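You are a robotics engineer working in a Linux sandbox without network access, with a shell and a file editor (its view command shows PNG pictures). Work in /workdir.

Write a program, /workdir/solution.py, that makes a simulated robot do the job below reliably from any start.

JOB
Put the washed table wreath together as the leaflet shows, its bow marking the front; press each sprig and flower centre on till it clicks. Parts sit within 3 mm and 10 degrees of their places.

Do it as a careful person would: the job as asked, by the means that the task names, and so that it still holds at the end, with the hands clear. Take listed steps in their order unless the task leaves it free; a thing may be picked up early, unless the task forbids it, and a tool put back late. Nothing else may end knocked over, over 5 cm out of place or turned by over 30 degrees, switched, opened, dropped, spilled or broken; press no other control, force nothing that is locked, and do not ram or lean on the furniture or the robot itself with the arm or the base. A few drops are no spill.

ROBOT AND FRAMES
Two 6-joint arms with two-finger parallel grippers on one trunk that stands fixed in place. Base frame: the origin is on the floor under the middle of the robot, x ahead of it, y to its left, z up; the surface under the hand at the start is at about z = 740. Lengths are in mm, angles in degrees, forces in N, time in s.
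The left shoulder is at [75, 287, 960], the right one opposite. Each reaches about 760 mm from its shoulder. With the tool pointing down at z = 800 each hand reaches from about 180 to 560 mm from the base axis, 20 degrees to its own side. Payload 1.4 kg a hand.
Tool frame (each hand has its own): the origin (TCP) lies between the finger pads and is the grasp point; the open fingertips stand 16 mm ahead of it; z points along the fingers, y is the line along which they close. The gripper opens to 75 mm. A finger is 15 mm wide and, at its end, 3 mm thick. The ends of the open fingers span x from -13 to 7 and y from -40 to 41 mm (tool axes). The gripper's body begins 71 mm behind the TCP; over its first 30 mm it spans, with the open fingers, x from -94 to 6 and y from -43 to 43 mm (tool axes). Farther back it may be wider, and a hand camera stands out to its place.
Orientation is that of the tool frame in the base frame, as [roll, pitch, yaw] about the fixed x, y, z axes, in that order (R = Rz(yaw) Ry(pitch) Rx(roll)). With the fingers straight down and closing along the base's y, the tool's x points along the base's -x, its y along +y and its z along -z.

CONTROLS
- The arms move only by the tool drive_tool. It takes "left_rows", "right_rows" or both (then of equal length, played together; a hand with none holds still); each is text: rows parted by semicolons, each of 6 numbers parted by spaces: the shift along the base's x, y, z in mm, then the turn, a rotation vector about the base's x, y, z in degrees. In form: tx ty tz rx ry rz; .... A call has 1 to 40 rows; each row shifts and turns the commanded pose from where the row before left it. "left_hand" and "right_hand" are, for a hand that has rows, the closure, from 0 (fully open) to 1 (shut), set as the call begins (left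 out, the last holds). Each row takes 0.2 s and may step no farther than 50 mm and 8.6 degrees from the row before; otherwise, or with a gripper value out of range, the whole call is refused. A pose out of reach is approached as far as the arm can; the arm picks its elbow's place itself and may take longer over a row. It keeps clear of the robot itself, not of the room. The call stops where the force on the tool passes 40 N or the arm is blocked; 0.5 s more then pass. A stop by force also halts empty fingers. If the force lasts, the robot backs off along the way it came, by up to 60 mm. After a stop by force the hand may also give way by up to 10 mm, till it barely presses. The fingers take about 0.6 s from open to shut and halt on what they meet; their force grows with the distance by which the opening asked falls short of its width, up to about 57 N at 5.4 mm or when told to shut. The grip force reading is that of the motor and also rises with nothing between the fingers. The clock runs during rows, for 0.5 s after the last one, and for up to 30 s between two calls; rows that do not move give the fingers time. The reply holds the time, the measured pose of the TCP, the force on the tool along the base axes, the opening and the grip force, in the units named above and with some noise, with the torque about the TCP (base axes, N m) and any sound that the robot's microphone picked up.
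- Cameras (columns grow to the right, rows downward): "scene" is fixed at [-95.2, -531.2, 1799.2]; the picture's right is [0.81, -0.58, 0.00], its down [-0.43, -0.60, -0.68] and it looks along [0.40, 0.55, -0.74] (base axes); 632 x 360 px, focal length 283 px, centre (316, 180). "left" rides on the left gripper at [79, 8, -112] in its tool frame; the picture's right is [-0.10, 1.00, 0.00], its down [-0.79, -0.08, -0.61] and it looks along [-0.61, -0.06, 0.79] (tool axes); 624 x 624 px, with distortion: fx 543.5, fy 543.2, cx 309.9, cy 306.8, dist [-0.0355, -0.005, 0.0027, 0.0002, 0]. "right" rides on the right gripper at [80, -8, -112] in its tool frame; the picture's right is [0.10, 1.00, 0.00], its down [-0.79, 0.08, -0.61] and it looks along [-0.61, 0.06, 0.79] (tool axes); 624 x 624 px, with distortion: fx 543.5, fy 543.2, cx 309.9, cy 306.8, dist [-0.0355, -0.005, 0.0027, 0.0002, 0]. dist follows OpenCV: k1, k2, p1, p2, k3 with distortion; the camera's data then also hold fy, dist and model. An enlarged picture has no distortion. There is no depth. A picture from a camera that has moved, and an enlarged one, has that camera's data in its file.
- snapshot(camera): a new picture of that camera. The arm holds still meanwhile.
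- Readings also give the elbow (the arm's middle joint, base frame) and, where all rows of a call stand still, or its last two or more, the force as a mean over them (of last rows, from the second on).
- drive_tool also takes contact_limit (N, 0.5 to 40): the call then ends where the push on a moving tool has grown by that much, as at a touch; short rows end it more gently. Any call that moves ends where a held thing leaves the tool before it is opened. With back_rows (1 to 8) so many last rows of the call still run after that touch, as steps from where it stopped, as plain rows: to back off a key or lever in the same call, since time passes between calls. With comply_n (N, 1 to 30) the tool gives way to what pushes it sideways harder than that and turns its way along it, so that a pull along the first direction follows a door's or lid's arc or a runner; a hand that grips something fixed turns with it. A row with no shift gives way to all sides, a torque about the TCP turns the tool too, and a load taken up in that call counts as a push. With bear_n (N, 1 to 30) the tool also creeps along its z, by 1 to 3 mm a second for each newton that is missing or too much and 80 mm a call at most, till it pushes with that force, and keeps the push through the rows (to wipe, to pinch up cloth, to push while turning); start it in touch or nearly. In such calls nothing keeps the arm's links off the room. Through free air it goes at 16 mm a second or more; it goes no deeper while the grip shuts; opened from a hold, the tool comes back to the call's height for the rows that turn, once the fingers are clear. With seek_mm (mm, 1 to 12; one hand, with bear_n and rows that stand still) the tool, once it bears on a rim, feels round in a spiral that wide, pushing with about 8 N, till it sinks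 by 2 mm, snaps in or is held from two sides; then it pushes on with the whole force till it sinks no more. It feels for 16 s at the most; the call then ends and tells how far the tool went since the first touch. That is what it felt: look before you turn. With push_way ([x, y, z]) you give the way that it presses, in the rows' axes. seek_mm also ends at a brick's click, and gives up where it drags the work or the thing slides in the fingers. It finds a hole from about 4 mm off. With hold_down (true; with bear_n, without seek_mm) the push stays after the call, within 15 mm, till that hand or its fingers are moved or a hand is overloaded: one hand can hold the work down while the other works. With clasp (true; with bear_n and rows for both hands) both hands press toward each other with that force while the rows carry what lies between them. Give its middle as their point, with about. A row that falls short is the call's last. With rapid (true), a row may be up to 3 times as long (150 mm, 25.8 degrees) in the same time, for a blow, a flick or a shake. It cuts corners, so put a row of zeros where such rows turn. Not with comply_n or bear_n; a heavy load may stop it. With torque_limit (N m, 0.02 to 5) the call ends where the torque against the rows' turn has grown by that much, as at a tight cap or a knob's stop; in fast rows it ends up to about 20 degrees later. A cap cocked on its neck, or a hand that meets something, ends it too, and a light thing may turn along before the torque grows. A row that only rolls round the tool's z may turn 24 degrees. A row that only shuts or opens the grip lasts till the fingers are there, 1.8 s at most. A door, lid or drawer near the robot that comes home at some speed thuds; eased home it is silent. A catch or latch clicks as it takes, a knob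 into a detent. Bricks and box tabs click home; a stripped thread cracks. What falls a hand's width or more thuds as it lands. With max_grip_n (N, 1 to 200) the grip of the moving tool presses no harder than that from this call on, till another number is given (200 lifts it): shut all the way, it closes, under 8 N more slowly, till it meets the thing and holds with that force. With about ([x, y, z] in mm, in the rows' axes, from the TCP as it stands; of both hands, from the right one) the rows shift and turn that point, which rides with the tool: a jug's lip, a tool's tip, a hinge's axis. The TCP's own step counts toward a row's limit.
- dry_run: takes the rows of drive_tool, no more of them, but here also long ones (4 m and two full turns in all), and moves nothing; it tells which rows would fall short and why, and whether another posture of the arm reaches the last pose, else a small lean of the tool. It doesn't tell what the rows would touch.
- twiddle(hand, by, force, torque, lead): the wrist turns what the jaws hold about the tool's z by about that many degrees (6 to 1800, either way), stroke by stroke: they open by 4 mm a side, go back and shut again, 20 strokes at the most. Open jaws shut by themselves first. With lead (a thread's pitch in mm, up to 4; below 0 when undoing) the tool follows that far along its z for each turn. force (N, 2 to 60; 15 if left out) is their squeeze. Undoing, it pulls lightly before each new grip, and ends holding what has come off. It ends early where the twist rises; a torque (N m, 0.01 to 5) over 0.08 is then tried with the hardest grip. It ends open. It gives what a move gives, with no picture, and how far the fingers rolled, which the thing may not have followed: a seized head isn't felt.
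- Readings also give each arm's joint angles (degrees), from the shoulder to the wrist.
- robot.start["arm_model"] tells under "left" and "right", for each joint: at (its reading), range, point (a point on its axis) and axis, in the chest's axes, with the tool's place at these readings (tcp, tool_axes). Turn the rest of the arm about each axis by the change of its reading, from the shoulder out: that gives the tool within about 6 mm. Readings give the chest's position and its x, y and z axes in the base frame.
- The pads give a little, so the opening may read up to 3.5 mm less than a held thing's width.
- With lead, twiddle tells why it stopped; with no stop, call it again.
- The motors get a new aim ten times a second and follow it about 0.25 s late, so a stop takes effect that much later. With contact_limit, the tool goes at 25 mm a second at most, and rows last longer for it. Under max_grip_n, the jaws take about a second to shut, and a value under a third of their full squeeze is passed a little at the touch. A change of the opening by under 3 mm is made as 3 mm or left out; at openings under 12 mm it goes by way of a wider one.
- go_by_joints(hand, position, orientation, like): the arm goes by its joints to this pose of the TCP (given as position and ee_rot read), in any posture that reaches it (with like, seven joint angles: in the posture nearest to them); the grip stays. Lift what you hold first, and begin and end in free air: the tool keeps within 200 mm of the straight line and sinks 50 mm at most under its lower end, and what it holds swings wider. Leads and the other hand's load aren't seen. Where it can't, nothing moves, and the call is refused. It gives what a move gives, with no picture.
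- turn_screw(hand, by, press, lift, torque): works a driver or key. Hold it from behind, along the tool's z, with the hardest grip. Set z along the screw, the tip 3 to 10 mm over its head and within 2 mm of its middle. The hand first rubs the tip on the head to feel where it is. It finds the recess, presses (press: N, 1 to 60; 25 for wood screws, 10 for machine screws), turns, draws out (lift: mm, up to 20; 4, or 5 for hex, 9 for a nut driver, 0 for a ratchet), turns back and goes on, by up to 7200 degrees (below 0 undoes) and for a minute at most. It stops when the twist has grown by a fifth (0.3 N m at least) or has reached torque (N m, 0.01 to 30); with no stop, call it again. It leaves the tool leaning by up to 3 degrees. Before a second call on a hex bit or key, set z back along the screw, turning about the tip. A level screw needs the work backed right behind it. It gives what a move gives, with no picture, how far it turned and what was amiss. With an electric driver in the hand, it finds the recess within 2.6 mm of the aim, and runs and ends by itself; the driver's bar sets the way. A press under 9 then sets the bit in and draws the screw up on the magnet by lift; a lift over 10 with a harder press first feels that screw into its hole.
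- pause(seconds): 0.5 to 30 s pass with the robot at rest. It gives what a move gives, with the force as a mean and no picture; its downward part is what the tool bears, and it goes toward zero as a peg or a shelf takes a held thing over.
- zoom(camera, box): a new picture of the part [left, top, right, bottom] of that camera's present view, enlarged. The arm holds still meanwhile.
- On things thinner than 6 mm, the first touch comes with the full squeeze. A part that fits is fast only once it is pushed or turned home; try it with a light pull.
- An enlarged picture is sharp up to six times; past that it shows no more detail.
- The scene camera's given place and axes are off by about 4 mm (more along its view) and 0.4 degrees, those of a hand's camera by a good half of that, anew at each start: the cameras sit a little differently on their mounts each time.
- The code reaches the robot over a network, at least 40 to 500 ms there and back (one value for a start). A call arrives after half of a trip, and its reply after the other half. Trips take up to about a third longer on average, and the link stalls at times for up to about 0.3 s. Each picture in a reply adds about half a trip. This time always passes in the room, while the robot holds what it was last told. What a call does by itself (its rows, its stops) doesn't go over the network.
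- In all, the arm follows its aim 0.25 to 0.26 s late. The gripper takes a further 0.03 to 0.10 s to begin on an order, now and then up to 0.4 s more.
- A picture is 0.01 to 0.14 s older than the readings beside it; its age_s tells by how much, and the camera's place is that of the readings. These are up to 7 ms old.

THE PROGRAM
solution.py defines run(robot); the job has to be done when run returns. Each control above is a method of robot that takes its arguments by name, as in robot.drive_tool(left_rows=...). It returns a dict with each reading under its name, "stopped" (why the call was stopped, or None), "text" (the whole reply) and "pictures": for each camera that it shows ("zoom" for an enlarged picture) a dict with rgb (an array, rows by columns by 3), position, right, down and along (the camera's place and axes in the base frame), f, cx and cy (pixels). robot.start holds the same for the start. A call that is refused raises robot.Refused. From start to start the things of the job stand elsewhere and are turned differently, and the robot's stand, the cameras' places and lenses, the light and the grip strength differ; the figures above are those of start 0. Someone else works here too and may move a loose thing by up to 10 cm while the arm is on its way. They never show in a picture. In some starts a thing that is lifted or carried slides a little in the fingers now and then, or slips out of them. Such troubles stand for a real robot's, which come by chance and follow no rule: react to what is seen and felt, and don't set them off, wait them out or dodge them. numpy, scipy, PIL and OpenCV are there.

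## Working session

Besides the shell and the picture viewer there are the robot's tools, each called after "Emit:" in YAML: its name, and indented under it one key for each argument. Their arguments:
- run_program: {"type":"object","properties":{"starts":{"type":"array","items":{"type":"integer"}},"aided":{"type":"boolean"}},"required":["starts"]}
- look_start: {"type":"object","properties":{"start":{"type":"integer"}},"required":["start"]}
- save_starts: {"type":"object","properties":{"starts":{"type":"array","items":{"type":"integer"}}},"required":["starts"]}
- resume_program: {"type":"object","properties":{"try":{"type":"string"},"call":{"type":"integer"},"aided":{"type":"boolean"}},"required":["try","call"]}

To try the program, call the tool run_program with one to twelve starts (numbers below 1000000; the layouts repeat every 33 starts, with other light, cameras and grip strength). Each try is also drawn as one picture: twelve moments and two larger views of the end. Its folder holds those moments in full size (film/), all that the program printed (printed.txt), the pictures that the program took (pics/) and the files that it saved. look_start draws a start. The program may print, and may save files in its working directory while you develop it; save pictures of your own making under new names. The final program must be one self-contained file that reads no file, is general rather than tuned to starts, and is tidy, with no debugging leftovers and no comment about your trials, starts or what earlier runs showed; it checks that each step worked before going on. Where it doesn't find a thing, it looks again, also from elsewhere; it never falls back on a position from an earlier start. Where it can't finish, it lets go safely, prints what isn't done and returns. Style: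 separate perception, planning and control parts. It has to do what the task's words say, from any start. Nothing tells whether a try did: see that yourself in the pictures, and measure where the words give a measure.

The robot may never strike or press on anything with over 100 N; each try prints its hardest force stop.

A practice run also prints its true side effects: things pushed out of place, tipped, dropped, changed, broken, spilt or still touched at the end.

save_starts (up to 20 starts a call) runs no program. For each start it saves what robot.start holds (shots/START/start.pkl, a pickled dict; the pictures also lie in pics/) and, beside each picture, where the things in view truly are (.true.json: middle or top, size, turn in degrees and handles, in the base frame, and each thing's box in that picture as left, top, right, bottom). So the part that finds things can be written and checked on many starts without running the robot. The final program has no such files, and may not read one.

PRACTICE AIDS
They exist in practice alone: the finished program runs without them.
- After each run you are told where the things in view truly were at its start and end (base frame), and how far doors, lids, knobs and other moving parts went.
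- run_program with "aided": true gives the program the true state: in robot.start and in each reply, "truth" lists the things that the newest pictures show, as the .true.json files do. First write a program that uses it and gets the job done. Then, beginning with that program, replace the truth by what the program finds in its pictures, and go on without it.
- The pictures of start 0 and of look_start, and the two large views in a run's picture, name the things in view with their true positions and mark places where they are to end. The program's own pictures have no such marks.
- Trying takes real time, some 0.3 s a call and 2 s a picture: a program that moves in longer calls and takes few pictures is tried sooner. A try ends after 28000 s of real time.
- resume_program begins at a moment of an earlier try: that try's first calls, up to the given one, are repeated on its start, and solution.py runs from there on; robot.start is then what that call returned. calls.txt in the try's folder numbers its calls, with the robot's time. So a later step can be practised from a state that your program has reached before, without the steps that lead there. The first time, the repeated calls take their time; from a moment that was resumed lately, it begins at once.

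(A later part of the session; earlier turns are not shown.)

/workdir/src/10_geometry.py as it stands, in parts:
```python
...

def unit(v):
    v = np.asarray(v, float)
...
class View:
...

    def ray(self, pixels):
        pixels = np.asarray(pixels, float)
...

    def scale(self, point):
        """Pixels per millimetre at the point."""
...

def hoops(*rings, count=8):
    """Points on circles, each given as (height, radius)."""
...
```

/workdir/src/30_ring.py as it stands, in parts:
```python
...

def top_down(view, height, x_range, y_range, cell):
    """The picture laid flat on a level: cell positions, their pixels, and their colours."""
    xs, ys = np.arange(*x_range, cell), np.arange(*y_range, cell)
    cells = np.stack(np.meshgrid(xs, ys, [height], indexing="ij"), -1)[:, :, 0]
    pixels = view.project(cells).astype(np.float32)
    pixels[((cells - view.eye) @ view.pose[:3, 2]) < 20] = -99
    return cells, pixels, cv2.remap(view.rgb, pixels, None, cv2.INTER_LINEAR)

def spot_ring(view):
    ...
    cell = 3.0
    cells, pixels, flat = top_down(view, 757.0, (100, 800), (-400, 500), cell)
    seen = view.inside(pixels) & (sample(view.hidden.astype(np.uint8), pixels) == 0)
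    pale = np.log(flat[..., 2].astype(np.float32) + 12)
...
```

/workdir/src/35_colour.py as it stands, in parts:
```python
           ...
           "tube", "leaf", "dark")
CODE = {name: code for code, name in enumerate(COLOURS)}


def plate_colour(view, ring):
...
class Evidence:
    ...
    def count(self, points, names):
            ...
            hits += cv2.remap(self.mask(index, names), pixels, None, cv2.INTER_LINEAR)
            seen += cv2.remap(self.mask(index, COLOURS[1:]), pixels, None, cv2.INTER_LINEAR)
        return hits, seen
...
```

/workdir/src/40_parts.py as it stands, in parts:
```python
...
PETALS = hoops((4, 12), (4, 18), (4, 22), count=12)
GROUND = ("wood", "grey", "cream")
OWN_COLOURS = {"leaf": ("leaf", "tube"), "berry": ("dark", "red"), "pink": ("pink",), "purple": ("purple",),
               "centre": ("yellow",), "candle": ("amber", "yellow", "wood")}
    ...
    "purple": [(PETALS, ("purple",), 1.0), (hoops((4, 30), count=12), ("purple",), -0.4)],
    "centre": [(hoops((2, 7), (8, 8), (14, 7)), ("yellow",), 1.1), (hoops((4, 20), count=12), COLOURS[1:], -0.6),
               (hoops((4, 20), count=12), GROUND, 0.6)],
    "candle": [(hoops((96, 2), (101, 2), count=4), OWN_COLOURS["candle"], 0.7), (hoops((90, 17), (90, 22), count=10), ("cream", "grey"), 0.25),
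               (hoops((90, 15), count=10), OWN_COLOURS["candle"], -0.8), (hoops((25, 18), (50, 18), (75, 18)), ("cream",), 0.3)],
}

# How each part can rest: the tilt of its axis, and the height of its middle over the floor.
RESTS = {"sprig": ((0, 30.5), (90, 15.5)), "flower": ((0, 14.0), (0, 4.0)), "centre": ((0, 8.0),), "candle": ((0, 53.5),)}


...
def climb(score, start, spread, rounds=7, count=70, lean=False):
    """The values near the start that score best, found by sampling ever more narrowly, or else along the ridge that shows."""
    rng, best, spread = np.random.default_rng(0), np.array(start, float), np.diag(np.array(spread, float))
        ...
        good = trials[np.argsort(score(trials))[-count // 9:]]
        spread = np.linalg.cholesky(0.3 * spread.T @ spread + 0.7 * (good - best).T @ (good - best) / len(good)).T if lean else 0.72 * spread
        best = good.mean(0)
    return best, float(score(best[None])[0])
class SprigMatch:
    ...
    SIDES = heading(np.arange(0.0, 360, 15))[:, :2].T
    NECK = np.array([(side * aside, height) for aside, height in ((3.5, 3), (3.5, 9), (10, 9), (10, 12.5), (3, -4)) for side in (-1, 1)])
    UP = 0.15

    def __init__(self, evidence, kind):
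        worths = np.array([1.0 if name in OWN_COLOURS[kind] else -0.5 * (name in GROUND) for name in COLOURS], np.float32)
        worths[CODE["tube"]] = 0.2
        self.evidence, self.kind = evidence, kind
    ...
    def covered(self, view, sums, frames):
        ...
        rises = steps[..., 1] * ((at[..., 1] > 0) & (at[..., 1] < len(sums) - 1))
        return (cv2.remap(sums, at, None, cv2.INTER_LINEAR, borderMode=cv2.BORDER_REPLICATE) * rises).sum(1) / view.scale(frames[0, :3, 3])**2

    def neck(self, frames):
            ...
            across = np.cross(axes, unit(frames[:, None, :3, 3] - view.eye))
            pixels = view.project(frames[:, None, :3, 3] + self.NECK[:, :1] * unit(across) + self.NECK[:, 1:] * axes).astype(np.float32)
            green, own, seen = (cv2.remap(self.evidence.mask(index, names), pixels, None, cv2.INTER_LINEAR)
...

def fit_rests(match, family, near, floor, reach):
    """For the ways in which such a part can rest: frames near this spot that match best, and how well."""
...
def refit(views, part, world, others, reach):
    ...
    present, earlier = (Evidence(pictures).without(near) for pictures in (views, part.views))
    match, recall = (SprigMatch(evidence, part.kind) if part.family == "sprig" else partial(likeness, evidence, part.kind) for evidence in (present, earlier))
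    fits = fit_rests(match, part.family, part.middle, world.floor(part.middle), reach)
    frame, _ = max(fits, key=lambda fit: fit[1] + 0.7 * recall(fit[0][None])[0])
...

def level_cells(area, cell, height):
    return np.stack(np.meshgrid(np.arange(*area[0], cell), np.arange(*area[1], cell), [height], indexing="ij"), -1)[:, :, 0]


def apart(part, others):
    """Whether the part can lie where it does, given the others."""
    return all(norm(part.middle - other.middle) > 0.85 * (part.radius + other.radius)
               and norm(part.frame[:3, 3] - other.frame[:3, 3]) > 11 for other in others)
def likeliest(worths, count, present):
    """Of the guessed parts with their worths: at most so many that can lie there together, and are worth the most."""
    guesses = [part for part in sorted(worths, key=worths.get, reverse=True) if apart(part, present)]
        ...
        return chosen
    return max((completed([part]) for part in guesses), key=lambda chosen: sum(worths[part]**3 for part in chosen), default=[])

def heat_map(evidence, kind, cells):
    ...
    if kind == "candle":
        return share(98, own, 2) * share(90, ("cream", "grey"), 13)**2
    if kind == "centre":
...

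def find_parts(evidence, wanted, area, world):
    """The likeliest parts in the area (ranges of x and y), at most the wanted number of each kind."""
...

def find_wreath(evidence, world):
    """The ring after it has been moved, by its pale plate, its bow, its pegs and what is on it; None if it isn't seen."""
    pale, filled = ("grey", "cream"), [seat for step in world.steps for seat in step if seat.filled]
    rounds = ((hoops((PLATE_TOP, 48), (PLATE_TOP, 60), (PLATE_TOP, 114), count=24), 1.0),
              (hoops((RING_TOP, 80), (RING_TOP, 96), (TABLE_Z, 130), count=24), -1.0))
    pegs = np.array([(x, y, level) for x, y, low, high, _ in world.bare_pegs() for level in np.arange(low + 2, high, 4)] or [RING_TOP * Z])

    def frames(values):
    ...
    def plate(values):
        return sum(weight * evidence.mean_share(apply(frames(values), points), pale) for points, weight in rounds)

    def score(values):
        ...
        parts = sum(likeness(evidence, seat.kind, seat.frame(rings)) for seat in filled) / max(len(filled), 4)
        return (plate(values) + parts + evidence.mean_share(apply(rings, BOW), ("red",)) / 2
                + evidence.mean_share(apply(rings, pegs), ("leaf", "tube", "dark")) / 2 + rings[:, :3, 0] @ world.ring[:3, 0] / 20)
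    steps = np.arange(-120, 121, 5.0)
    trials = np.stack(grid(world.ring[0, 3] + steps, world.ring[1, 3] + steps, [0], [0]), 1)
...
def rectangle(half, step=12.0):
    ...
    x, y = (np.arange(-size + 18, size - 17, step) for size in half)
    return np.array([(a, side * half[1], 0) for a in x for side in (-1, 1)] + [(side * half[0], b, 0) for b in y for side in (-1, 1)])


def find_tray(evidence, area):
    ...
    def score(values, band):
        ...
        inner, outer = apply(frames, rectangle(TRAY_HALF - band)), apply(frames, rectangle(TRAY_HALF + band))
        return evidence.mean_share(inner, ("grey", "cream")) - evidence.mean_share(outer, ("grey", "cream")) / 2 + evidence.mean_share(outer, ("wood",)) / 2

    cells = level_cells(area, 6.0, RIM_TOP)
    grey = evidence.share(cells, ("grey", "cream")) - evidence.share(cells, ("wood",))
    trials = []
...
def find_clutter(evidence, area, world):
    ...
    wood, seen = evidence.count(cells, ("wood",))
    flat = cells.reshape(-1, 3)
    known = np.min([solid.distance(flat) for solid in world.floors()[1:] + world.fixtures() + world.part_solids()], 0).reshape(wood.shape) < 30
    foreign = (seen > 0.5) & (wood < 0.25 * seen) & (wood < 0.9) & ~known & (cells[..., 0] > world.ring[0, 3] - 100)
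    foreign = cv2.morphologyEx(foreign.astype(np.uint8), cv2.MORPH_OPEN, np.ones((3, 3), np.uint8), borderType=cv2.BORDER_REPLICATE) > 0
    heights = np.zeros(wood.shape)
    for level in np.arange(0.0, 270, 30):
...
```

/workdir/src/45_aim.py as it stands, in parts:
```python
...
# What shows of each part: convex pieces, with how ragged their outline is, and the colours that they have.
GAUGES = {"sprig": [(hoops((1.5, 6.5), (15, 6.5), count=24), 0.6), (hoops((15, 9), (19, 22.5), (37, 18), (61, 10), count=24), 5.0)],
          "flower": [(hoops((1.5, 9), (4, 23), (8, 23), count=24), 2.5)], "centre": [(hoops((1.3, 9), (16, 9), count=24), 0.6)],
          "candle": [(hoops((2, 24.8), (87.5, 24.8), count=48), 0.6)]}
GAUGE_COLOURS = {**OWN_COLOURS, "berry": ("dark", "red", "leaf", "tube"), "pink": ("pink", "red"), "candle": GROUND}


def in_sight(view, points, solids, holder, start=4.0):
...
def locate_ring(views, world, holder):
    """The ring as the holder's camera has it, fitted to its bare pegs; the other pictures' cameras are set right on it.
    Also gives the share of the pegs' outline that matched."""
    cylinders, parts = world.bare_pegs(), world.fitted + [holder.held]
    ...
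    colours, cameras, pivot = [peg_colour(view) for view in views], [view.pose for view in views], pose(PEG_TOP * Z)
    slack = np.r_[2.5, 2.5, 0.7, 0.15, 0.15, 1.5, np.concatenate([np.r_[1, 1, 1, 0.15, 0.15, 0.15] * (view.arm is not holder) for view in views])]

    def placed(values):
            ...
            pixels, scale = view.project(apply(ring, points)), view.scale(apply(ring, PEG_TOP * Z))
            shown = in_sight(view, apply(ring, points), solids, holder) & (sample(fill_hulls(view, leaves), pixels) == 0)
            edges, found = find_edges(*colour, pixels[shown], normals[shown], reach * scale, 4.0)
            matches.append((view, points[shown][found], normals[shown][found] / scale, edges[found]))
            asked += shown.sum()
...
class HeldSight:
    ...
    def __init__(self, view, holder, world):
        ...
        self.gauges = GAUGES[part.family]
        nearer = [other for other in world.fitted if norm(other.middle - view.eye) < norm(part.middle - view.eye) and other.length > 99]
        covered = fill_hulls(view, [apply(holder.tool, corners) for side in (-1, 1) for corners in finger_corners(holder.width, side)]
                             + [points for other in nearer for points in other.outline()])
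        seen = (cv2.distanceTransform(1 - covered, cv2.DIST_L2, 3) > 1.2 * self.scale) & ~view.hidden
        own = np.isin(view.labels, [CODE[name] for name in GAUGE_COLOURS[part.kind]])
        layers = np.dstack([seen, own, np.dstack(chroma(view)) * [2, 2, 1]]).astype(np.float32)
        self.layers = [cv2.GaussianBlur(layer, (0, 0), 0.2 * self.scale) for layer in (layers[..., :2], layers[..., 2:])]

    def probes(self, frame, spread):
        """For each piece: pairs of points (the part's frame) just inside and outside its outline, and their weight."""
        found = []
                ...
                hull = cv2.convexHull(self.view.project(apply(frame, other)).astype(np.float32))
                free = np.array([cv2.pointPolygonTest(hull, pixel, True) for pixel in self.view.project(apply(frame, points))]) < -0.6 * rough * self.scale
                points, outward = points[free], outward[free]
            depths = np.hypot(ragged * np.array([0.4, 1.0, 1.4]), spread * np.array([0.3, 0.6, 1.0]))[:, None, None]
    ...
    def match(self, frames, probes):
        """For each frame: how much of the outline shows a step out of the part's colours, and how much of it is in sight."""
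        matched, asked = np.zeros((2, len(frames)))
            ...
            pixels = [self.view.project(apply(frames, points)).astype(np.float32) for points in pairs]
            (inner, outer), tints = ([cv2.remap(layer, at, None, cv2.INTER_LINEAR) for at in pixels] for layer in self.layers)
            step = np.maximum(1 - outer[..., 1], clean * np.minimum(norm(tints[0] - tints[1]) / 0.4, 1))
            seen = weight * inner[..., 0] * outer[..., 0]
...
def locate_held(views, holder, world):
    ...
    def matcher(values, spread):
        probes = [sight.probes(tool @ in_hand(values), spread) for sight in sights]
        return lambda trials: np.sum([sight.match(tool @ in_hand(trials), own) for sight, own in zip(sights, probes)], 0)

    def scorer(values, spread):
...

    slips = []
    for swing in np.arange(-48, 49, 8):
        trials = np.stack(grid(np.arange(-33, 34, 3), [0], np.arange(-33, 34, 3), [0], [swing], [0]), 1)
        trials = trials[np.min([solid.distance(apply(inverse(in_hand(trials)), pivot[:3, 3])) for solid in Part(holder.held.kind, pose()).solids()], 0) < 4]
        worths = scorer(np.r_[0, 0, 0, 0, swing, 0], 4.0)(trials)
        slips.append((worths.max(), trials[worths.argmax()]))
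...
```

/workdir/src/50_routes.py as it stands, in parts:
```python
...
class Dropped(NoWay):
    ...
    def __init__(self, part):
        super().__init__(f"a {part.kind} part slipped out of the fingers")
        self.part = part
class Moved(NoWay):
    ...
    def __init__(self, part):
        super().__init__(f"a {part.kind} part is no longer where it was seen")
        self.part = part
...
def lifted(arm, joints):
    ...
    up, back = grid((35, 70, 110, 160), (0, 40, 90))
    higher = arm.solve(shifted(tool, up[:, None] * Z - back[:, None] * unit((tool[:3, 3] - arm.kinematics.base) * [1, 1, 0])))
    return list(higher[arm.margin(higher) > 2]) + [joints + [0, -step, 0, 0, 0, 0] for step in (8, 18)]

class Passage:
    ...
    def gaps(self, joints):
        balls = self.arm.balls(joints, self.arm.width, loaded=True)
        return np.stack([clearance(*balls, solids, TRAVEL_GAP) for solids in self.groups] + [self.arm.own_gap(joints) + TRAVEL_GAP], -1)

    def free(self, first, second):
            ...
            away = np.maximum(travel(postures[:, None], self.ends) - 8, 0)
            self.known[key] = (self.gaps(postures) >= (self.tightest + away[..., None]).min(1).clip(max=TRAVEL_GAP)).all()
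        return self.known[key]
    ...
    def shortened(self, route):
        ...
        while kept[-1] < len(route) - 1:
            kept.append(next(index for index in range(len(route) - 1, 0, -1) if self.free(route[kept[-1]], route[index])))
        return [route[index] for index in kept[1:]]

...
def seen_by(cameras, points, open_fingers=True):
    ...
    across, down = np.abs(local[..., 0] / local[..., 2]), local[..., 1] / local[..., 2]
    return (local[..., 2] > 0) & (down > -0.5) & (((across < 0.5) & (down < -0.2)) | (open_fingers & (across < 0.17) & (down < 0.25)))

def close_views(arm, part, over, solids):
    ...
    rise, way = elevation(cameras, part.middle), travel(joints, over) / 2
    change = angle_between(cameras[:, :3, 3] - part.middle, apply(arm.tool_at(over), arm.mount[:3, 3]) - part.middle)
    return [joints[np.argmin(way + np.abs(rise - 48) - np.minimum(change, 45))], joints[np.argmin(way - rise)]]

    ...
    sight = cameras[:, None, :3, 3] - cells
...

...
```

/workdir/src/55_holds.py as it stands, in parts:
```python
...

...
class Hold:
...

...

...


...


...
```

```bash
cd /workdir && python3 - <<'EOF'
exec(open('/tmp/ed.py').read())
edit('src/40_parts.py',
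 (('''    "centre": [(hoops((2, 7)''', '''}

# How each part can rest'''), '''    "centre": [(hoops((2, 7), (8, 8), (14, 7)), ("yellow",), 1.1),
               (hoops((4, 20), count=12), VISIBLE, -0.6), (hoops((4, 20), count=12), GROUND, 0.6)],
    "candle": [(hoops((96, 2), (101, 2), count=4), OWN_COLOURS["candle"], 0.7),
               (hoops((90, 17), (90, 22), count=10), PALE, 0.25),
               (hoops((90, 15), count=10), OWN_COLOURS["candle"], -0.8),
               (hoops((25, 18), (50, 18), (75, 18)), ("cream",), 0.3)],
'''),
 ('''GROUND = ("wood", "grey", "cream")
''',''),
 ('''RESTS = {"sprig": ((0, 30.5), (90, 15.5)), "flower": ((0, 14.0), (0, 4.0)), "centre": ((0, 8.0),), "candle": ((0, 53.5),)}''',
  '''RESTS = {"sprig": ((0, 30.5), (90, 15.5)), "flower": ((0, 14.0), (0, 4.0)),
         "centre": ((0, 8.0),), "candle": ((0, 53.5),)}'''),
 ('''    """The values near the start that score best, found by sampling ever more narrowly, or else along the ridge that shows."""''',
  '''    """The values near the start that score best, and their score. They are found by sampling ever more
    narrowly or, with lean, along the ridge that shows."""'''),
 ('''        spread = np.linalg.cholesky(0.3 * spread.T @ spread + 0.7 * (good - best).T @ (good - best) / len(good)).T if lean else 0.72 * spread
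''','''        if lean:
            spread = np.linalg.cholesky(0.3 * spread.T @ spread + 0.7 * (good - best).T @ (good - best) / len(good)).T
        else:
            spread = 0.72 * spread
'''),
 ('''    NECK = np.array([(side * aside, height) for aside, height in ((3.5, 3), (3.5, 9), (10, 9), (10, 12.5), (3, -4)) for side in (-1, 1)])
    UP = 0.15
''','''    NECK = np.array([(side * aside, height) for aside, height in ((3.5, 3), (3.5, 9), (10, 9), (10, 12.5), (3, -4))
                     for side in (-1, 1)])
    UPRIGHT_BONUS = 0.15
'''),
 ('''        worths = np.array([1.0 if name in OWN_COLOURS[kind] else -0.5 * (name in GROUND) for name in COLOURS], np.float32)
''','''        worths = np.float32([1.0 if name in OWN_COLOURS[kind] else -0.5 * (name in GROUND) for name in COLOURS])
'''),
 ('''        return (cv2.remap(sums, at, None, cv2.INTER_LINEAR, borderMode=cv2.BORDER_REPLICATE) * rises).sum(1) / view.scale(frames[0, :3, 3])**2
''','''        leftward = cv2.remap(sums, at, None, cv2.INTER_LINEAR, borderMode=cv2.BORDER_REPLICATE)
        return (leftward * rises).sum(1) / view.scale(frames[0, :3, 3])**2
'''),
 (('''            pixels = view.project(frames[:, None, :3, 3] + self.NECK''','''def fit_rests'''),
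  '''            points = frames[:, None, :3, 3] + self.NECK[:, :1] * unit(across) + self.NECK[:, 1:] * axes
            pixels = view.project(points).astype(np.float32)
            green, own, seen = (cv2.remap(self.evidence.mask(index, names), pixels, None, cv2.INTER_LINEAR)
                                for names in (OWN_COLOURS["leaf"], OWN_COLOURS[self.kind], VISIBLE))
            weight = norm(across[:, 0])**6 * seen.mean(1)
            total = total + weight * (green[:, :4].mean(1) * (1 - own[:, 4:].mean(1)))**4
            weights = weights + weight
        return total / weights

    def __call__(self, frames):
        crown = sum(self.covered(view, sums, frames) for view, sums in zip(self.evidence.views, self.sums))
        foot = np.where(frames[:, 2, 2] > 0.7, self.UPRIGHT_BONUS, 0.7 * self.neck(frames))
        return likeness(self.evidence, self.kind, frames) + crown / max(len(self.sums), 1) / 3200 + foot


def matcher_for(evidence, kind):
    """The keenest measure of how well a part of this kind, in given frames, explains the pictures."""
    return SprigMatch(evidence, kind) if FAMILY[kind] == "sprig" else partial(likeness, evidence, kind)


'''),
 ('''    match, recall = (SprigMatch(evidence, part.kind) if part.family == "sprig" else partial(likeness, evidence, part.kind) for evidence in (present, earlier))
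''','''    match, recall = matcher_for(present, part.kind), matcher_for(earlier, part.kind)
'''),
 (('''def level_cells(''','''def apart('''), ''),
 ('''    """Of the guessed parts with their worths: at most so many that can lie there together, and are worth the most."""''',
  '''    """Of the guessed parts with their worths: at most so many that can lie there together and are worth most."""'''),
 ('''    return max((completed([part]) for part in guesses), key=lambda chosen: sum(worths[part]**3 for part in chosen), default=[])''',
  '''    choices = [completed([part]) for part in guesses]
    return max(choices, key=lambda chosen: sum(worths[part]**3 for part in chosen), default=[])'''),
 ('''share(90, ("cream", "grey"), 13)**2''','''share(90, PALE, 13)**2'''),
 (('''def find_parts(''','''def find_wreath('''), '''def guess_parts(evidence, kind, count, area, world):
    """Parts of this kind that may lie in the area, each with its worth; enough of them to choose so many from."""
    cells, family, worths, peaks = level_cells(area, 3.0, TRAY_Z), FAMILY[kind], {}, 0
    in_reach = np.hypot(cells[..., 0] - SHOULDER[0], np.abs(cells[..., 1]) - SHOULDER[1]) < REACH
    heat, reach = heat_map(evidence, kind, cells) * in_reach, 18.0 if family == "sprig" else 6.0
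    while heat.max() > 0.25 and peaks < 2 * count + 5:
        near = cells[np.unravel_index(heat.argmax(), heat.shape)]
        fits = fit_rests(partial(likeness, evidence, kind), family, near, world.floor(near), reach)
        fits = [(Part(kind, frame), worth) for frame, worth in sorted(fits, key=lambda fit: -fit[1])]
        best, peaks = fits[0][0], peaks + (fits[0][1] > 0.5)
        heat[norm((cells - near)[..., :2]) < best.radius + 6] = 0
        heat[norm((cells - best.middle)[..., :2]) < best.radius + 12] = 0
        for part, worth in (fit for fit in fits if fit[1] > 0.5):
            sightings = evidence.count(apply(part.frame[None], LOOKS[kind][0][0]), VISIBLE)[1].mean()
            worths[part] = worth * min(1, (sightings + 1) / 3)
    return worths


def find_parts(evidence, wanted, area, world):
    """The likeliest parts in the area (ranges of x and y), at most the wanted number of each kind."""
    found = []
    for kind, count in wanted.items():
        kept = likeliest(guess_parts(evidence, kind, count, area, world), count, world.fitted + world.loose)
        found += kept
        if kind == "candle":
            evidence = evidence.without(kept)
    for part in found + [part for part in found if part.family == "sprig"]:
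        views = [view for view in evidence.views if view.inside(view.project(part.middle))]
        part.frame, _ = refit(views, part, world, found + world.loose, 16.0 if part.family == "sprig" else 2.0)
        part.views = views
    return found


'''),
 ('''    """The ring after it has been moved, by its pale plate, its bow, its pegs and what is on it; None if it isn't seen."""
    pale, filled = ("grey", "cream"), [seat for step in world.steps for seat in step if seat.filled]
''','''    """The ring after it has been moved, by its plate, its bow, its pegs and what is on it; None if it isn't seen."""
    filled = [seat for seat in world.seats if seat.filled]
'''),
 ('''    pegs = np.array([(x, y, level) for x, y, low, high, _ in world.bare_pegs() for level in np.arange(low + 2, high, 4)] or [RING_TOP * Z])
''','''    pegs = [(x, y, level) for x, y, low, high, _ in world.bare_pegs() for level in np.arange(low + 2, high, 4)]
    pegs = np.array(pegs or [RING_TOP * Z])
'''),
 ('points), pale) for points, weight in rounds)','points), PALE) for points, weight in rounds)'),
 ('''        return (plate(values) + parts + evidence.mean_share(apply(rings, BOW), ("red",)) / 2
                + evidence.mean_share(apply(rings, pegs), ("leaf", "tube", "dark")) / 2 + rings[:, :3, 0] @ world.ring[:3, 0] / 20)
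''','''        bow = evidence.mean_share(apply(rings, BOW), ("red",))
        green = evidence.mean_share(apply(rings, pegs), ("leaf", "tube", "dark"))
        return plate(values) + parts + bow / 2 + green / 2 + rings[:, :3, 0] @ world.ring[:3, 0] / 20
'''),
 ('''    return np.array([(a, side * half[1], 0) for a in x for side in (-1, 1)] + [(side * half[0], b, 0) for b in y for side in (-1, 1)])''',
  '''    return np.array([(a, side * half[1], 0) for a in x for side in (-1, 1)]
                    + [(side * half[0], b, 0) for b in y for side in (-1, 1)])'''),
 ('''        return evidence.mean_share(inner, ("grey", "cream")) - evidence.mean_share(outer, ("grey", "cream")) / 2 + evidence.mean_share(outer, ("wood",)) / 2
''','''        return (evidence.mean_share(inner, PALE) - evidence.mean_share(outer, PALE) / 2
                + evidence.mean_share(outer, ("wood",)) / 2)
'''),
 ('''evidence.share(cells, ("grey", "cream")) -''','''evidence.share(cells, PALE) -'''),
 (('''    flat = cells.reshape(-1, 3)
    known''','''    heights = np.zeros(wood.shape)'''), '''    flat, solids = cells.reshape(-1, 3), world.floors()[1:] + world.fixtures() + world.part_solids()
    known = np.min([solid.distance(flat) for solid in solids], 0).reshape(wood.shape) < 30
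    foreign = (seen > 0.5) & (wood < 0.25 * seen) & (wood < 0.9) & ~known & (cells[..., 0] > world.ring[0, 3] - 100)
    foreign = cv2.morphologyEx(foreign.astype(np.uint8), cv2.MORPH_OPEN, np.ones((3, 3), np.uint8),
                               borderType=cv2.BORDER_REPLICATE) > 0
'''),
)
edit('src/35_colour.py',
 ('''enumerate(COLOURS)}
''','''enumerate(COLOURS)}
VISIBLE, PALE, GROUND = COLOURS[1:], ("grey", "cream"), ("wood", "grey", "cream")
'''),
 ('self.mask(index, COLOURS[1:])','self.mask(index, VISIBLE)'))
edit('src/10_geometry.py',
 ('''def hoops(''','''def level_cells(area, cell, height):
    """The points (rows, columns, 3) of a level lattice over an area, given as ranges of x and y."""
    xs, ys = np.arange(*area[0], cell), np.arange(*area[1], cell)
    return np.stack(np.meshgrid(xs, ys, [height], indexing="ij"), -1)[:, :, 0]


def hoops('''))
edit('src/30_ring.py',
 ('''def top_down(view, height, x_range, y_range, cell):
    """The picture laid flat on a level: cell positions, their pixels, and their colours."""
    xs, ys = np.arange(*x_range, cell), np.arange(*y_range, cell)
    cells = np.stack(np.meshgrid(xs, ys, [height], indexing="ij"), -1)[:, :, 0]
''','''def top_down(view, cells):
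    """The picture laid flat on a lattice: the cells' pixels, and their colours."""
'''),
 ('    return cells, pixels, cv2.remap(','    return pixels, cv2.remap('),
 ('''    cells, pixels, flat = top_down(view, 757.0, (100, 800), (-400, 500), cell)
''','''    cells = level_cells(((100, 800), (-400, 500)), cell, 757.0)
    pixels, flat = top_down(view, cells)
'''))
edit('src/45_aim.py',
 (('GAUGES = {','GAUGE_COLOURS'), '''GAUGES = {"sprig": [(hoops((1.5, 6.5), (15, 6.5), count=24), 0.6),
                    (hoops((15, 9), (19, 22.5), (37, 18), (61, 10), count=24), 5.0)],
          "flower": [(hoops((1.5, 9), (4, 23), (8, 23), count=24), 2.5)],
          "centre": [(hoops((1.3, 9), (16, 9), count=24), 0.6)],
          "candle": [(hoops((2, 24.8), (87.5, 24.8), count=48), 0.6)]}
'''),
 ('''    """The ring as the holder's camera has it, fitted to its bare pegs; the other pictures' cameras are set right on it.
    Also gives the share of the pegs' outline that matched."""''','''    """The ring as the holder's camera has it, fitted to its bare pegs; the other pictures' cameras are set
    right on it. Also gives the share of the pegs' outline that matched."""'''),
 ('''    slack = np.r_[2.5, 2.5, 0.7, 0.15, 0.15, 1.5, np.concatenate([np.r_[1, 1, 1, 0.15, 0.15, 0.15] * (view.arm is not holder) for view in views])]
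''','''    ring_slack, camera_slack = np.r_[2.5, 2.5, 0.7, 0.15, 0.15, 1.5], np.r_[1, 1, 1, 0.15, 0.15, 0.15]
    slack = np.concatenate([ring_slack] + [camera_slack * (view.arm is not holder) for view in views])
'''),
 ('''            shown = in_sight(view, apply(ring, points), solids, holder) & (sample(fill_hulls(view, leaves), pixels) == 0)
''','''            shown = in_sight(view, apply(ring, points), solids, holder)
            shown &= sample(fill_hulls(view, leaves), pixels) == 0
'''),
 (('''        nearer = [other for other in world.fitted''','''        seen = (cv2.distanceT'''), '''        hulls = [apply(holder.tool, corners) for side in (-1, 1) for corners in finger_corners(holder.width, side)]
        for other in world.fitted:
            if other.kind == "candle" and norm(other.middle - view.eye) < norm(part.middle - view.eye):
                hulls += other.outline()
        covered = fill_hulls(view, hulls)
'''),
 ('''        self.layers = [cv2.GaussianBlur(layer, (0, 0), 0.2 * self.scale) for layer in (layers[..., :2], layers[..., 2:])]''',
  '''        self.layers = [cv2.GaussianBlur(layer, (0, 0), 0.2 * self.scale) for layer in np.dsplit(layers, [2])]'''),
 ('''        """For each piece: pairs of points (the part's frame) just inside and outside its outline, and their weight."""''',
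  '''        """For each piece: pairs of points (the part's frame) just inside and outside its outline, whether
        that is a clean one, and their weight."""'''),
 ('''                free = np.array([cv2.pointPolygonTest(hull, pixel, True) for pixel in self.view.project(apply(frame, points))]) < -0.6 * rough * self.scale
''','''                within = [cv2.pointPolygonTest(hull, pixel, True) for pixel in self.view.project(apply(frame, points))]
                free = np.array(within) < -0.6 * rough * self.scale
'''),
 ('''        """For each frame: how much of the outline shows a step out of the part's colours, and how much of it is in sight."""''',
  '''        """For each frame: how much of the outline shows a step out of the part's colours, and how much is in sight."""'''),
 ('''            (inner, outer), tints = ([cv2.remap(layer, at, None, cv2.INTER_LINEAR) for at in pixels] for layer in self.layers)''',
  '''            (inner, outer), tints = ([cv2.remap(layer, at, None, cv2.INTER_LINEAR) for at in pixels]
                                     for layer in self.layers)'''),
 ('''        return lambda trials: np.sum([sight.match(tool @ in_hand(trials), own) for sight, own in zip(sights, probes)], 0)''',
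  '''        return lambda trials: np.sum([sight.match(tool @ in_hand(trials), own)
                                      for sight, own in zip(sights, probes)], 0)'''),
 ('''    slips = []
''','''    slips, body = [], Part(holder.held.kind, pose()).solids()
'''),
 ('''        trials = trials[np.min([solid.distance(apply(inverse(in_hand(trials)), pivot[:3, 3])) for solid in Part(holder.held.kind, pose()).solids()], 0) < 4]
''','''        pinched = apply(inverse(in_hand(trials)), pivot[:3, 3])
        trials = trials[np.min([solid.distance(pinched) for solid in body], 0) < 4]
'''),
)
edit('src/50_routes.py',
 ('''    higher = arm.solve(shifted(tool, up[:, None] * Z - back[:, None] * unit((tool[:3, 3] - arm.kinematics.base) * [1, 1, 0])))
''','''    outward = unit((tool[:3, 3] - arm.kinematics.base) * [1, 1, 0])
    higher = arm.solve(shifted(tool, up[:, None] * Z - back[:, None] * outward))
'''),
 ('''        return np.stack([clearance(*balls, solids, TRAVEL_GAP) for solids in self.groups] + [self.arm.own_gap(joints) + TRAVEL_GAP], -1)''',
  '''        found = [clearance(*balls, solids, TRAVEL_GAP) for solids in self.groups]
        return np.stack(found + [self.arm.own_gap(joints) + TRAVEL_GAP], -1)'''),
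 ('''            self.known[key] = (self.gaps(postures) >= (self.tightest + away[..., None]).min(1).clip(max=TRAVEL_GAP)).all()''',
  '''            needed = (self.tightest + away[..., None]).min(1).clip(max=TRAVEL_GAP)
            self.known[key] = (self.gaps(postures) >= needed).all()'''),
 ('''            kept.append(next(index for index in range(len(route) - 1, 0, -1) if self.free(route[kept[-1]], route[index])))''',
  '''            kept.append(next(index for index in range(len(route) - 1, 0, -1)
                             if self.free(route[kept[-1]], route[index])))'''),
 ('''    return (local[..., 2] > 0) & (down > -0.5) & (((across < 0.5) & (down < -0.2)) | (open_fingers & (across < 0.17) & (down < 0.25)))''',
  '''    past, through = (across < 0.5) & (down < -0.2), open_fingers & (across < 0.17) & (down < 0.25)
    return (local[..., 2] > 0) & (down > -0.5) & (past | through)'''),
 ('''    change = angle_between(cameras[:, :3, 3] - part.middle, apply(arm.tool_at(over), arm.mount[:3, 3]) - part.middle)
''','''    change = angle_between(cameras[:, :3, 3] - part.middle, apply(arm.tool_at(over), arm.mount[:3, 3]) - part.middle)
'''),
 ('''    joints, cameras = map(np.concatenate, zip(*[viewpoints(arm, aim, distances, solids, rows=(-190,)) for aim in aims]))
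    sight = cameras[:, None, :3, 3] - cells
    worth = seen_by(cameras, cells, not arm.held) * np.clip(unit(sight)[..., 2] - 0.45, 0, 0.45) * np.clip(380 / norm(sight), 0, 1)
''','''    found = [viewpoints(arm, aim, distances, solids, rows=(-190,)) for aim in aims]
    joints, cameras = map(np.concatenate, zip(*found))
    sight = cameras[:, None, :3, 3] - cells
    steep, near = np.clip(unit(sight)[..., 2] - 0.45, 0, 0.45), np.clip(380 / norm(sight), 0, 1)
    worth = seen_by(cameras, cells, not arm.held) * steep * near
'''),
 ('''    greens = [solid for part in world.fitted + world.loose if is_sprig and part.kind == "leaf" for solid in part.solids(8.0)]
''','''    greens = [solid for part in world.fitted + world.loose if is_sprig and part.kind == "leaf"
              for solid in part.solids(8.0)]
'''),
 ('''        return np.minimum(clearance(lines, 0.0, blinds, 6.0), ball_gap(lines, np.zeros(lines.shape[1]), *holder.balls(holder.joints, holder.width)))
''','''        past_hand = ball_gap(lines, np.zeros(lines.shape[1]), *holder.balls(holder.joints, holder.width))
        return np.minimum(clearance(lines, 0.0, blinds, 6.0), past_hand)
'''),
 ('''/ (10 if is_sprig else 18))**2 + travel(helper.joints, joints) / 80
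             + np.clip(4 - sight_gap''','''/ (10 if is_sprig else 18))**2
             + travel(helper.joints, joints) / 80
             + np.clip(4 - sight_gap'''),
 ('''        return arm.solve(pose(pivot + heights[:, None] * Z, from_rotvec(turns * heights[:, None] / rise)) @ pose(-pivot) @ tool)''',
  '''        raised = pose(pivot + heights[:, None] * Z, from_rotvec(turns * heights[:, None] / rise))
        return arm.solve(raised @ pose(-pivot) @ tool)'''),
 ('''f"a {part.kind} part slipped out of the fingers"''','''f"a {NAMES[part.kind]} slipped out of the fingers"'''),
 ('''f"a {part.kind} part is no longer where it was seen"''','''f"a {NAMES[part.kind]} is no longer where it was seen"'''),
)
EOF
awk 'length>120{print FILENAME": "FNR": "length}' src/[1234]*.py src/50*.py; grep -n "top_down\|on_level" src/*.py
```

```text
src/10_geometry.py:200:    def on_level(self, pixels, height):
src/30_ring.py:100:def top_down(view, cells):
src/30_ring.py:111:    pixels, flat = top_down(view, cells)
```

```bash
cd /workdir && python3 - <<'EOF'
exec(open('/tmp/ed.py').read())
edit('src/10_geometry.py', (('    def ray(self, pixels):','    def scale(self, point):'), ''))
edit('src/55_holds.py',
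 (('def tip_hold(', '@dataclass\nclass Grip'), '''def tip_holds(width, levels):
    """Holds from above; the levels give how far the fingertips are over the part's underside, and what that costs."""
    holds = []
    for (tips, cost), pitch in product(levels, (0, 10, 20, 30, 38, 45, -12)):
        aside = np.clip(pitch / 10, -3, 3)
        height = tips + (6.5 - abs(aside)) * abs(np.sin(np.radians(pitch)))
        holds.append(Hold(width, height, pitch, (aside, 16.0), cost + (pitch / 25)**2))
    return holds


HOLDS = {
    "candle": [Hold(50, 64, pitch, (0, 6), (pitch / 30)**2) for pitch in (0, 15, 30, 45, -15)],
    "flower": tip_holds(48, ((-2, 0), (1.5, 2))),
    "centre": tip_holds(18, ((3.5, 0), (7, 4))),
    "sprig": [Hold(32, height, pitch, (0, 8), cost)
              for height, cost in ((22, 0), (36, 1), (49, 0)) for pitch in range(-165, 181, 15)],
}

# The holds that leave a part's lower end free for its seat.
FITTING_HOLDS = {family: [hold for hold in holds if abs(hold.pitch) < 50 and (family != "sprig" or hold.height > 40)]
                 for family, holds in HOLDS.items()}

# Ways to fetch a sprig that lies awkwardly: askew, with the very fingertips, or by its two ends.
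ROUGH_HOLDS = [Hold(width, 36, side * pitch, (0, ahead), 1 + (lean / 22)**2 + (ahead - 8) / 2, sense * lean)
               for width, lean in ((32, 0), (38, 15), (47, 30), (62, 45)) for sense in ((-1, 1) if lean else (1,))
               for side in (-1, 1) for pitch in (37, 43, 50, 60, 75, 90, 105, 120, 130, 137, 143) for ahead in (8, 13)]
ROUGH_HOLDS += [Hold(61, 30.5, pitch, (0, 9), 4, lean) for lean in (-90, 90) for pitch in (0, 7)]

# How the shut fingertips stand over a part's top, to press it home.
OVER_TOP = 4.0
PRESSES = {family: [Hold(0, SHAPES[family][-1][1] + OVER_TOP, pitch, (np.sign(pitch) * 6.0, 16.0))
                    for pitch in (-10, 10, 18, 26, 35)] for family in ("sprig", "centre")}


'''),
 (('def strain(', 'def plan_presses('), '''def strain(arm, joints):
    """How awkward a posture is."""
    cramp, stretch = np.maximum(0, 20 - arm.margin(joints))**2 / 60, (np.maximum(0, 40 - joints[..., 2]) / 6)**2
    return cramp + (joints[..., 5] / 75)**2 + ((joints[..., 4] - 90) / 35)**2 + stretch


def descent_gaps(arm, descents, opening, groups):
    """For each descent (a few postures): the least gap to each group of solids, and last to the arm itself."""
    postures = descents.reshape(-1, 6)
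    balls = arm.balls(postures, opening)
    gaps = [clearance(*balls, solids, 12.0) for solids in groups] + [arm.own_gap(postures)]
    return np.reshape(gaps, (len(gaps),) + descents.shape[:2]).min(2)


def tightness(floor, fixed, loose, room, own):
    """What such gaps cost; infinite where they are too small."""
    cost = (np.maximum(0, 6 - fixed)**2 / 3 + np.maximum(0, 6 - loose)**2 / 4 + np.maximum(0, 12 - room)**2 / 10
            + np.maximum(0, 1.2 - floor) * 6)
    return np.where((floor > 0.3) & (fixed > -1) & (loose > -6) & (room > 2) & (own > 0), cost, np.inf)


def cheapest_first(grips):
    return sorted(grips, key=lambda grip: grip.cost)


def find_grips(arm, frame, holds, world, rise, without=None, slacks=(15, 9)):
    """For each hold, the best way to have the fingers on a part in this frame, coming straight down."""
    tools = frame @ np.concatenate([hold.tools(SPINS) for hold in holds])
    index = np.flatnonzero(tools[:, 2, 2] < -0.35)
    descents = arm.solve(shifted(tools[index, None], np.array([0, 10, 25, rise])[:, None] * Z))
    reachable = arm.margin(descents).min(1, initial=99) > 3
    index, descents = index[reachable], descents[reachable]
    widths = np.array([holds[i // len(SPINS)].width for i in index])
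    best, groups = {}, world.groups(without)
    for width in set(widths):
        chosen = descents[widths == width]
        shut = descent_gaps(arm, chosen, width, groups)
        shut[3] = np.minimum(shut[3], clearance(*arm.balls(chosen[:, -1], WIDE_OPEN), groups[3], 12.0) + 3)
        for opening in {min(width + slack, WIDE_OPEN) for slack in slacks}:
            gaps = np.minimum(shut, descent_gaps(arm, chosen, opening, groups))
            costs = strain(arm, chosen).max(1) + tightness(*gaps) + max(0, 14 - opening + width) / 2
            for i, cost in zip(index[widths == width], costs):
                hold = holds[i // len(SPINS)]
                if cost + hold.cost < (best[hold].cost if hold in best else np.inf):
                    best[hold] = Grip(arm, hold, SPINS[i % len(SPINS)], opening, cost + hold.cost)
    return cheapest_first(best.values())


def seat_grips(arm, seat, world, holds):
    """Ways to put a part on its seat, the best first: upright, and well within the joints' ranges."""
    frame, rise = seat.frame(world.ring), seat.depth + HOVER
    grips = find_grips(arm, frame, holds, world, rise, slacks=(9,))
    for grip in grips:
        tool = grip.tool(frame)
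        margin = arm.margin(arm.solve(np.array([tool, shifted(tool, rise * Z)]))).min()
        grip.cost += (angle_between(tool[:3, 2], -Z) / 36)**4 + 4 * max(0, 9 - margin)
    return cheapest_first(grips)


'''),
 ('''    opening: float
    cost: float
''','''    opening: float
    cost: float

    def tool(self, frame):
        """The tool's pose on a part in this frame."""
        return frame @ self.hold.tools(self.spin)
'''),
 (('''    frame = seat.frame(world.ring)
    grips = [grip for arm in arms''', '@lru_cache'), '''    frame, holds = seat.frame(world.ring), PRESSES[FAMILY[seat.kind]]
    grips = [grip for arm in arms for grip in find_grips(arm, frame, holds, world, PRESS_RISE, slacks=(0,))]
    for grip in grips:
        joints = grip.arm.solve(grip.tool(frame))
        twist = np.abs(grip.arm.yielding(joints, frame[:3, 3])).max()
        grip.cost += (twist / 0.2)**2 + travel(grip.arm.joints, joints) / 12
    return cheapest_first(grips)


'''),
 (('''    def balls(hand, tools, width, back):''','def meeting_cost('), '''    def balls(side, tools, width, back=0):
        centres, radii = gripper_balls(side, round(min(width, WIDE_OPEN)))
        return apply(tools, centres - back * Z), radii
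    first, second, other = hold.tools(0.0), other_hold.tools(SPINS), other_hand(hand)
    gaps = ball_gap(*balls(hand, first, hold.width), *balls(other, second, other_hold.width))
    near = gaps > 3
    for back in (0, 15, 35) if near.any() else ():
        coming = ball_gap(*balls(hand, first, hold.width), *balls(other, second[near], other_hold.width + 18, back))
        going = ball_gap(*balls(hand, first, hold.width + 12, back), *balls(other, second[near], other_hold.width))
        gaps[near] = np.min([gaps[near], coming, going], 0)
    return gaps


'''),
 (('''def plan_meeting(''','''@dataclass\nclass Errand'''), '''def roomy_meeting(giver, give, giver_width, taker, take, solids):
    """Whether two arms, each in its posture at the part and in one backed off, keep clear of all they should."""
    if min(giver.margin(give).min(), taker.margin(take).min()) < 5:
        return False
    return (ball_gap(*giver.link_balls(give[0]), *taker.balls(take[0], 50)) > 15
            and ball_gap(*taker.link_balls(take[0]), *giver.balls(give[0], 50)) > 15
            and gaps_at(taker, take[1:], giver.solids(give[0], giver_width), WIDE_OPEN)[0] > 5
            and gaps_at(giver, give, solids, 50).min() > 22 and gaps_at(taker, take, solids, 50).min() > 22)


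def plan_meeting(giver, giver_hold, taker, hold, world):
    """A place in the air where both arms reach the part with ease and stay clear of each other."""
    gaps = meeting_gaps(giver.hand, giver_hold, hold)
    spins = np.flatnonzero(gaps > 3.5)
    spots = np.stack(grid((320, 380, 440), (-90, -20, 50, 120), (915, 965, 1020)), 1)
    turns = tool_down(*grid(np.arange(0, 360, 20), np.arange(-15, 106, 15), np.arange(-60, 61, 20)))
    tools = pose(spots[:, None], turns[None]).reshape(-1, 4, 4)
    gives = giver.solve(tools)
    easy = giver.margin(gives) > 8
    tools, gives = tools[easy], gives[easy]
    others = (tools @ inverse(giver_hold.tools(0.0)))[:, None] @ hold.tools(SPINS[spins])
    takes = taker.solve(others)
    costs = ((strain(giver, gives) + (tools[:, 2, 3] - 915) / 70)[:, None] + strain(taker, takes)
             + np.maximum(0, 12 - gaps[spins])**2 / 8)
    ranked = np.argsort(np.where(taker.margin(takes) > 8, costs, np.inf), axis=None)[:300]
    solids, back = world.solids(), pose(-BACK_OFF * Z)
    for i, k in zip(*np.unravel_index(ranked, costs.shape)):
        give = np.array([gives[i], giver.solve(tools[i] @ back)])
        take = np.array([takes[i, k], taker.solve(others[i, k] @ back)])
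        if roomy_meeting(giver, give, giver_hold.width, taker, take, solids):
            return Meeting(giver, taker, hold, SPINS[spins[k]], gives[i])
    return None


'''),
 ('''    """A part's way: one hand picks it, it may change hands, and it ends on a seat or on a spare spot of the table."""''',
  '''    """A part's way: one hand picks it, it may change hands, and it ends on a seat or on a spare spot."""'''),
 (('''def chains(''','''def spare_spots('''), '''def chains(pick, put):
    """Ways from a pick to a put, as (cost, the holds taken in changing hands)."""
    ends, hand = pick.cost + put.cost, pick.arm.hand
    if pick.arm is put.arm and pick.hold == put.hold:
        return [(ends, [])]
    if pick.hold not in HOLDS["sprig"]:
        return []
    if pick.arm is not put.arm:
        return [(ends + meeting_cost(hand, pick.hold, put.hold), [put.hold])]
    return [(ends + meeting_cost(hand, pick.hold, hold) + meeting_cost(other_hand(hand), hold, put.hold) + 4,
             [hold, put.hold]) for hold in PASSING_HOLDS]


def best_of_each_height(grips, count):
    return [grip for height in {grip.hold.height for grip in grips}
            for grip in [each for each in grips if each.hold.height == height][:count]]


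def plan_picks(part, holds, arms, world, shunned):
    """The best grips on a part; those that have been tried in vain (part, hand, hold) cost more."""
    picks = []
    for arm in arms:
        grips = find_grips(arm, part.frame, holds, world, RISE, part)
        for grip in grips:
            grip.cost += 4 * shunned.count((part, arm.hand, grip.hold)) + sum(entry[0] is part for entry in shunned)
        picks += best_of_each_height(cheapest_first(grips), 6)
    return picks


def plan_puts(seat, arms, world):
    """The best grips for putting a part on this seat."""
    family = FAMILY[seat.kind]
    found = [seat_grips(arm, seat, world, FITTING_HOLDS[family]) for arm in arms]
    return [grip for grips in found for grip in best_of_each_height(grips, 3 if family == "sprig" else 5)]


def plan_fitting(parts, puts, arms, world, shunned):
    """The easiest way, with its cost, to bring one of the parts straight to a seat (of these, with their puts).
    It comes in a list, which is empty if there is none."""
    options = [(cost, part, pick, holds, put, seat)
               for part in parts for pick in plan_picks(part, HOLDS[part.family], arms, world, shunned)
               for seat in puts if seat.kind == part.kind for put in puts[seat]
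               for cost, holds in chains(pick, put) if cost < np.inf]
    for cost, part, pick, holds, put, seat in sorted(options, key=lambda option: option[0])[:25]:
        takers = [arms[(arms.index(pick.arm) + k + 1) % 2] for k in range(len(holds))]
        meetings = [plan_meeting(*step, world) for step in zip([pick.arm] + takers, [pick.hold] + holds, takers, holds)]
        if all(meetings):
            return [(cost, Errand(part, pick, meetings, put, seat))]
    return []


def plan_errand(parts, seats, arms, world, shunned):
    """The easiest way to bring one of the parts to one of the seats, or at least nearer to that."""
    puts = {seat: plan_puts(seat, arms, world) for seat in seats}
    errands = plan_fitting(parts, puts, arms, world, shunned)
    if not errands or errands[0][0] > 26:
        errands += plan_staging(parts, sum(puts.values(), []), arms, world, shunned)
    if not errands:
        in_the_way = [other for other in world.loose
                      if other not in parts and min(norm(other.middle - part.middle) for part in parts) < 190]
        errands = plan_staging(in_the_way, None, arms, world, shunned)
    if not errands:
        raise NoWay(f"no way found to bring a {NAMES[parts[0].kind]} to its place")
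    return min(errands, key=lambda pair: pair[0])[1]


'''),
 ('''# Ways to fetch a sprig that lies''','''# The holds, from below, in which one hand keeps a sprig while the other changes its own.
PASSING_HOLDS = [hold for hold in HOLDS["sprig"] if hold.height == 22 and abs(hold.pitch) in (90, 120, 150, 180)]

# Ways to fetch a sprig that lies'''),
 ('''    edges = [apply(tray, rectangle(TRAY_HALF)) for tray in world.trays] + [apply(world.ring, hoops((0, PLATE_RADIUS), count=16))]
''','''    edges = [apply(tray, rectangle(TRAY_HALF)) for tray in world.trays]
    edges.append(apply(world.ring, hoops((0, PLATE_RADIUS), count=16)))
'''),
 (('''def plan_staging(''','''def plan_setting_down('''), '''def plan_shifting(part, picks, frame, arms, world):
    """The easiest of the picks, and the grip to go with it, for setting the part down in this frame; the cost first."""
    ways = []
    for arm in arms:
        own = {pick.hold: pick for pick in picks if pick.arm is arm}
        downs = find_grips(arm, frame, list(own), world, RISE, part, (12,)) if own else []
        ways += [(own[down.hold].cost + down.cost + 10, own[down.hold], down) for down in downs]
    return min(ways, key=lambda way: way[0], default=(np.inf, None, None))


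def onward_cost(part, frame, puts, arms, world):
    """What it would cost to take the part from this frame to the easiest of the puts."""
    found = [find_grips(arm, frame, HOLDS[part.family], world, RISE, part, (15,)) for arm in arms]
    picks = [grip for grips in found for grip in best_of_each_height(grips, 3)]
    return min((cost for pick, put in product(picks, puts) for cost, _ in chains(pick, put)), default=np.inf)


def plan_staging(parts, puts, arms, world, shunned):
    """Ways, with their costs, to set one of the parts down where it is easier to take on to one of the puts.
    Without puts the farthest part is only to be got out of the way."""
    picks = {part: plan_picks(part, HOLDS[part.family] + ROUGH_HOLDS * (not part.upright), arms, world, shunned)
             for part in parts}

    def rank(part):
        return min(grip.cost for grip in picks[part]) if puts else -part.middle[0]
    found, bound = [], np.inf
    for part in sorted(filter(picks.get, parts), key=rank)[:2 if puts else 1]:
        tilt, height = RESTS[part.family][-1]
        for spot, yaw in product(spare_spots(world, arms, 7), range(0, 360, 45) if tilt else [0]):
            frame = resting_frames(part.family, np.r_[spot + height * Z, yaw, tilt])
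            cost, pick, down = plan_shifting(part, picks[part], frame, arms, world)
            if cost < bound and puts:
                cost += onward_cost(part, frame, puts, arms, world)
            if cost < bound:
                found, bound = [(cost, Errand(part, pick, [], down, spot=frame))], cost
                if cost < pick.cost + (24 if tilt else 15):
                    return found
    return found


'''),
 ('''f"no spare spot found for a {arm.held.kind} part"''','''f"no spare spot found for a {NAMES[arm.held.kind]}"'''),
 ('''        return 0.92 / (1 + np.exp(np.minimum((norm(self.spots - spots[..., None, :]) - self.capture) / 0.25, 50)))''',
  '''        """For a part lowered at each of these spots, and each place of the seat: how likely it goes on."""
        return 0.92 / (1 + np.exp(np.minimum((norm(self.spots - spots[..., None, :]) - self.capture) / 0.25, 50)))'''),
)
edit('src/10_geometry.py', ('''def unit(v):''','''def other_hand(hand):
    return HANDS[1 - HANDS.index(hand)]


def unit(v):'''))
edit('src/70_control.py',
 ('''    """The command that one arm has been given. Each joint trails it by its friction, so it is led by that much."""''',
  '''    """The command that one arm has been given. Each joint trails it by its friction, so it is led by that much."""'''),
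 ('''                servo.resume((before,) + aims) if "on the row's line" in reply["text"] else servo.restart()
''','''                if "on the row's line" in reply["text"]:
                    servo.resume((before,) + aims)
                else:
                    servo.restart()
'''),
 ('''        effort = np.r_[0, np.cumsum(np.max([shift / 34, swing / 6.2, np.abs(np.diff(fine, axis=0)).max(1) / 6.5], 0) / pace)]
''','''        bend = np.abs(np.diff(fine, axis=0)).max(1)
        effort = np.r_[0, np.cumsum(np.max([shift / 34, swing / 6.2, bend / 6.5], 0) / pace)]
'''),
 ('''        """Move through free air to a posture, if the other arm leaves room for it; tells whether the tool got within so many mm."""''',
  '''        """Move through free air to a posture, if the other arm leaves room for it.
        Tells whether the tool got within so many mm."""'''),
 ('''        if not route or not self.follow(arm, np.vstack([self.glide(arm, route, 0.75 if arm.held or len(route) > 3 else 1.0), goal])):
            return False
''','''        if not route:
            return False
        pace = 0.75 if arm.held or len(route) > 3 else 1.0
        if not self.follow(arm, np.vstack([self.glide(arm, route, pace), goal])):
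            return False
'''),
 ('''        path = arm.solve(between(start, tool, int(np.ceil(max(norm(tool[:3, 3] - start[:3, 3]) / step, swing / 3, 1)))))
''','''        count = int(np.ceil(max(norm(tool[:3, 3] - start[:3, 3]) / step, swing / 3, 1)))
        path = arm.solve(between(start, tool, count))
'''),
)
EOF
awk 'length>120{print FILENAME": "FNR": "length}' src/*.py
```

```text
src/80_job.py: 18: 128
src/80_job.py: 22: 123
src/80_job.py: 50: 132
src/80_job.py: 83: 131
src/80_job.py: 84: 124
src/80_job.py: 86: 123
src/80_job.py: 111: 135
src/80_job.py: 189: 139
src/80_job.py: 211: 123
src/80_job.py: 248: 140
```

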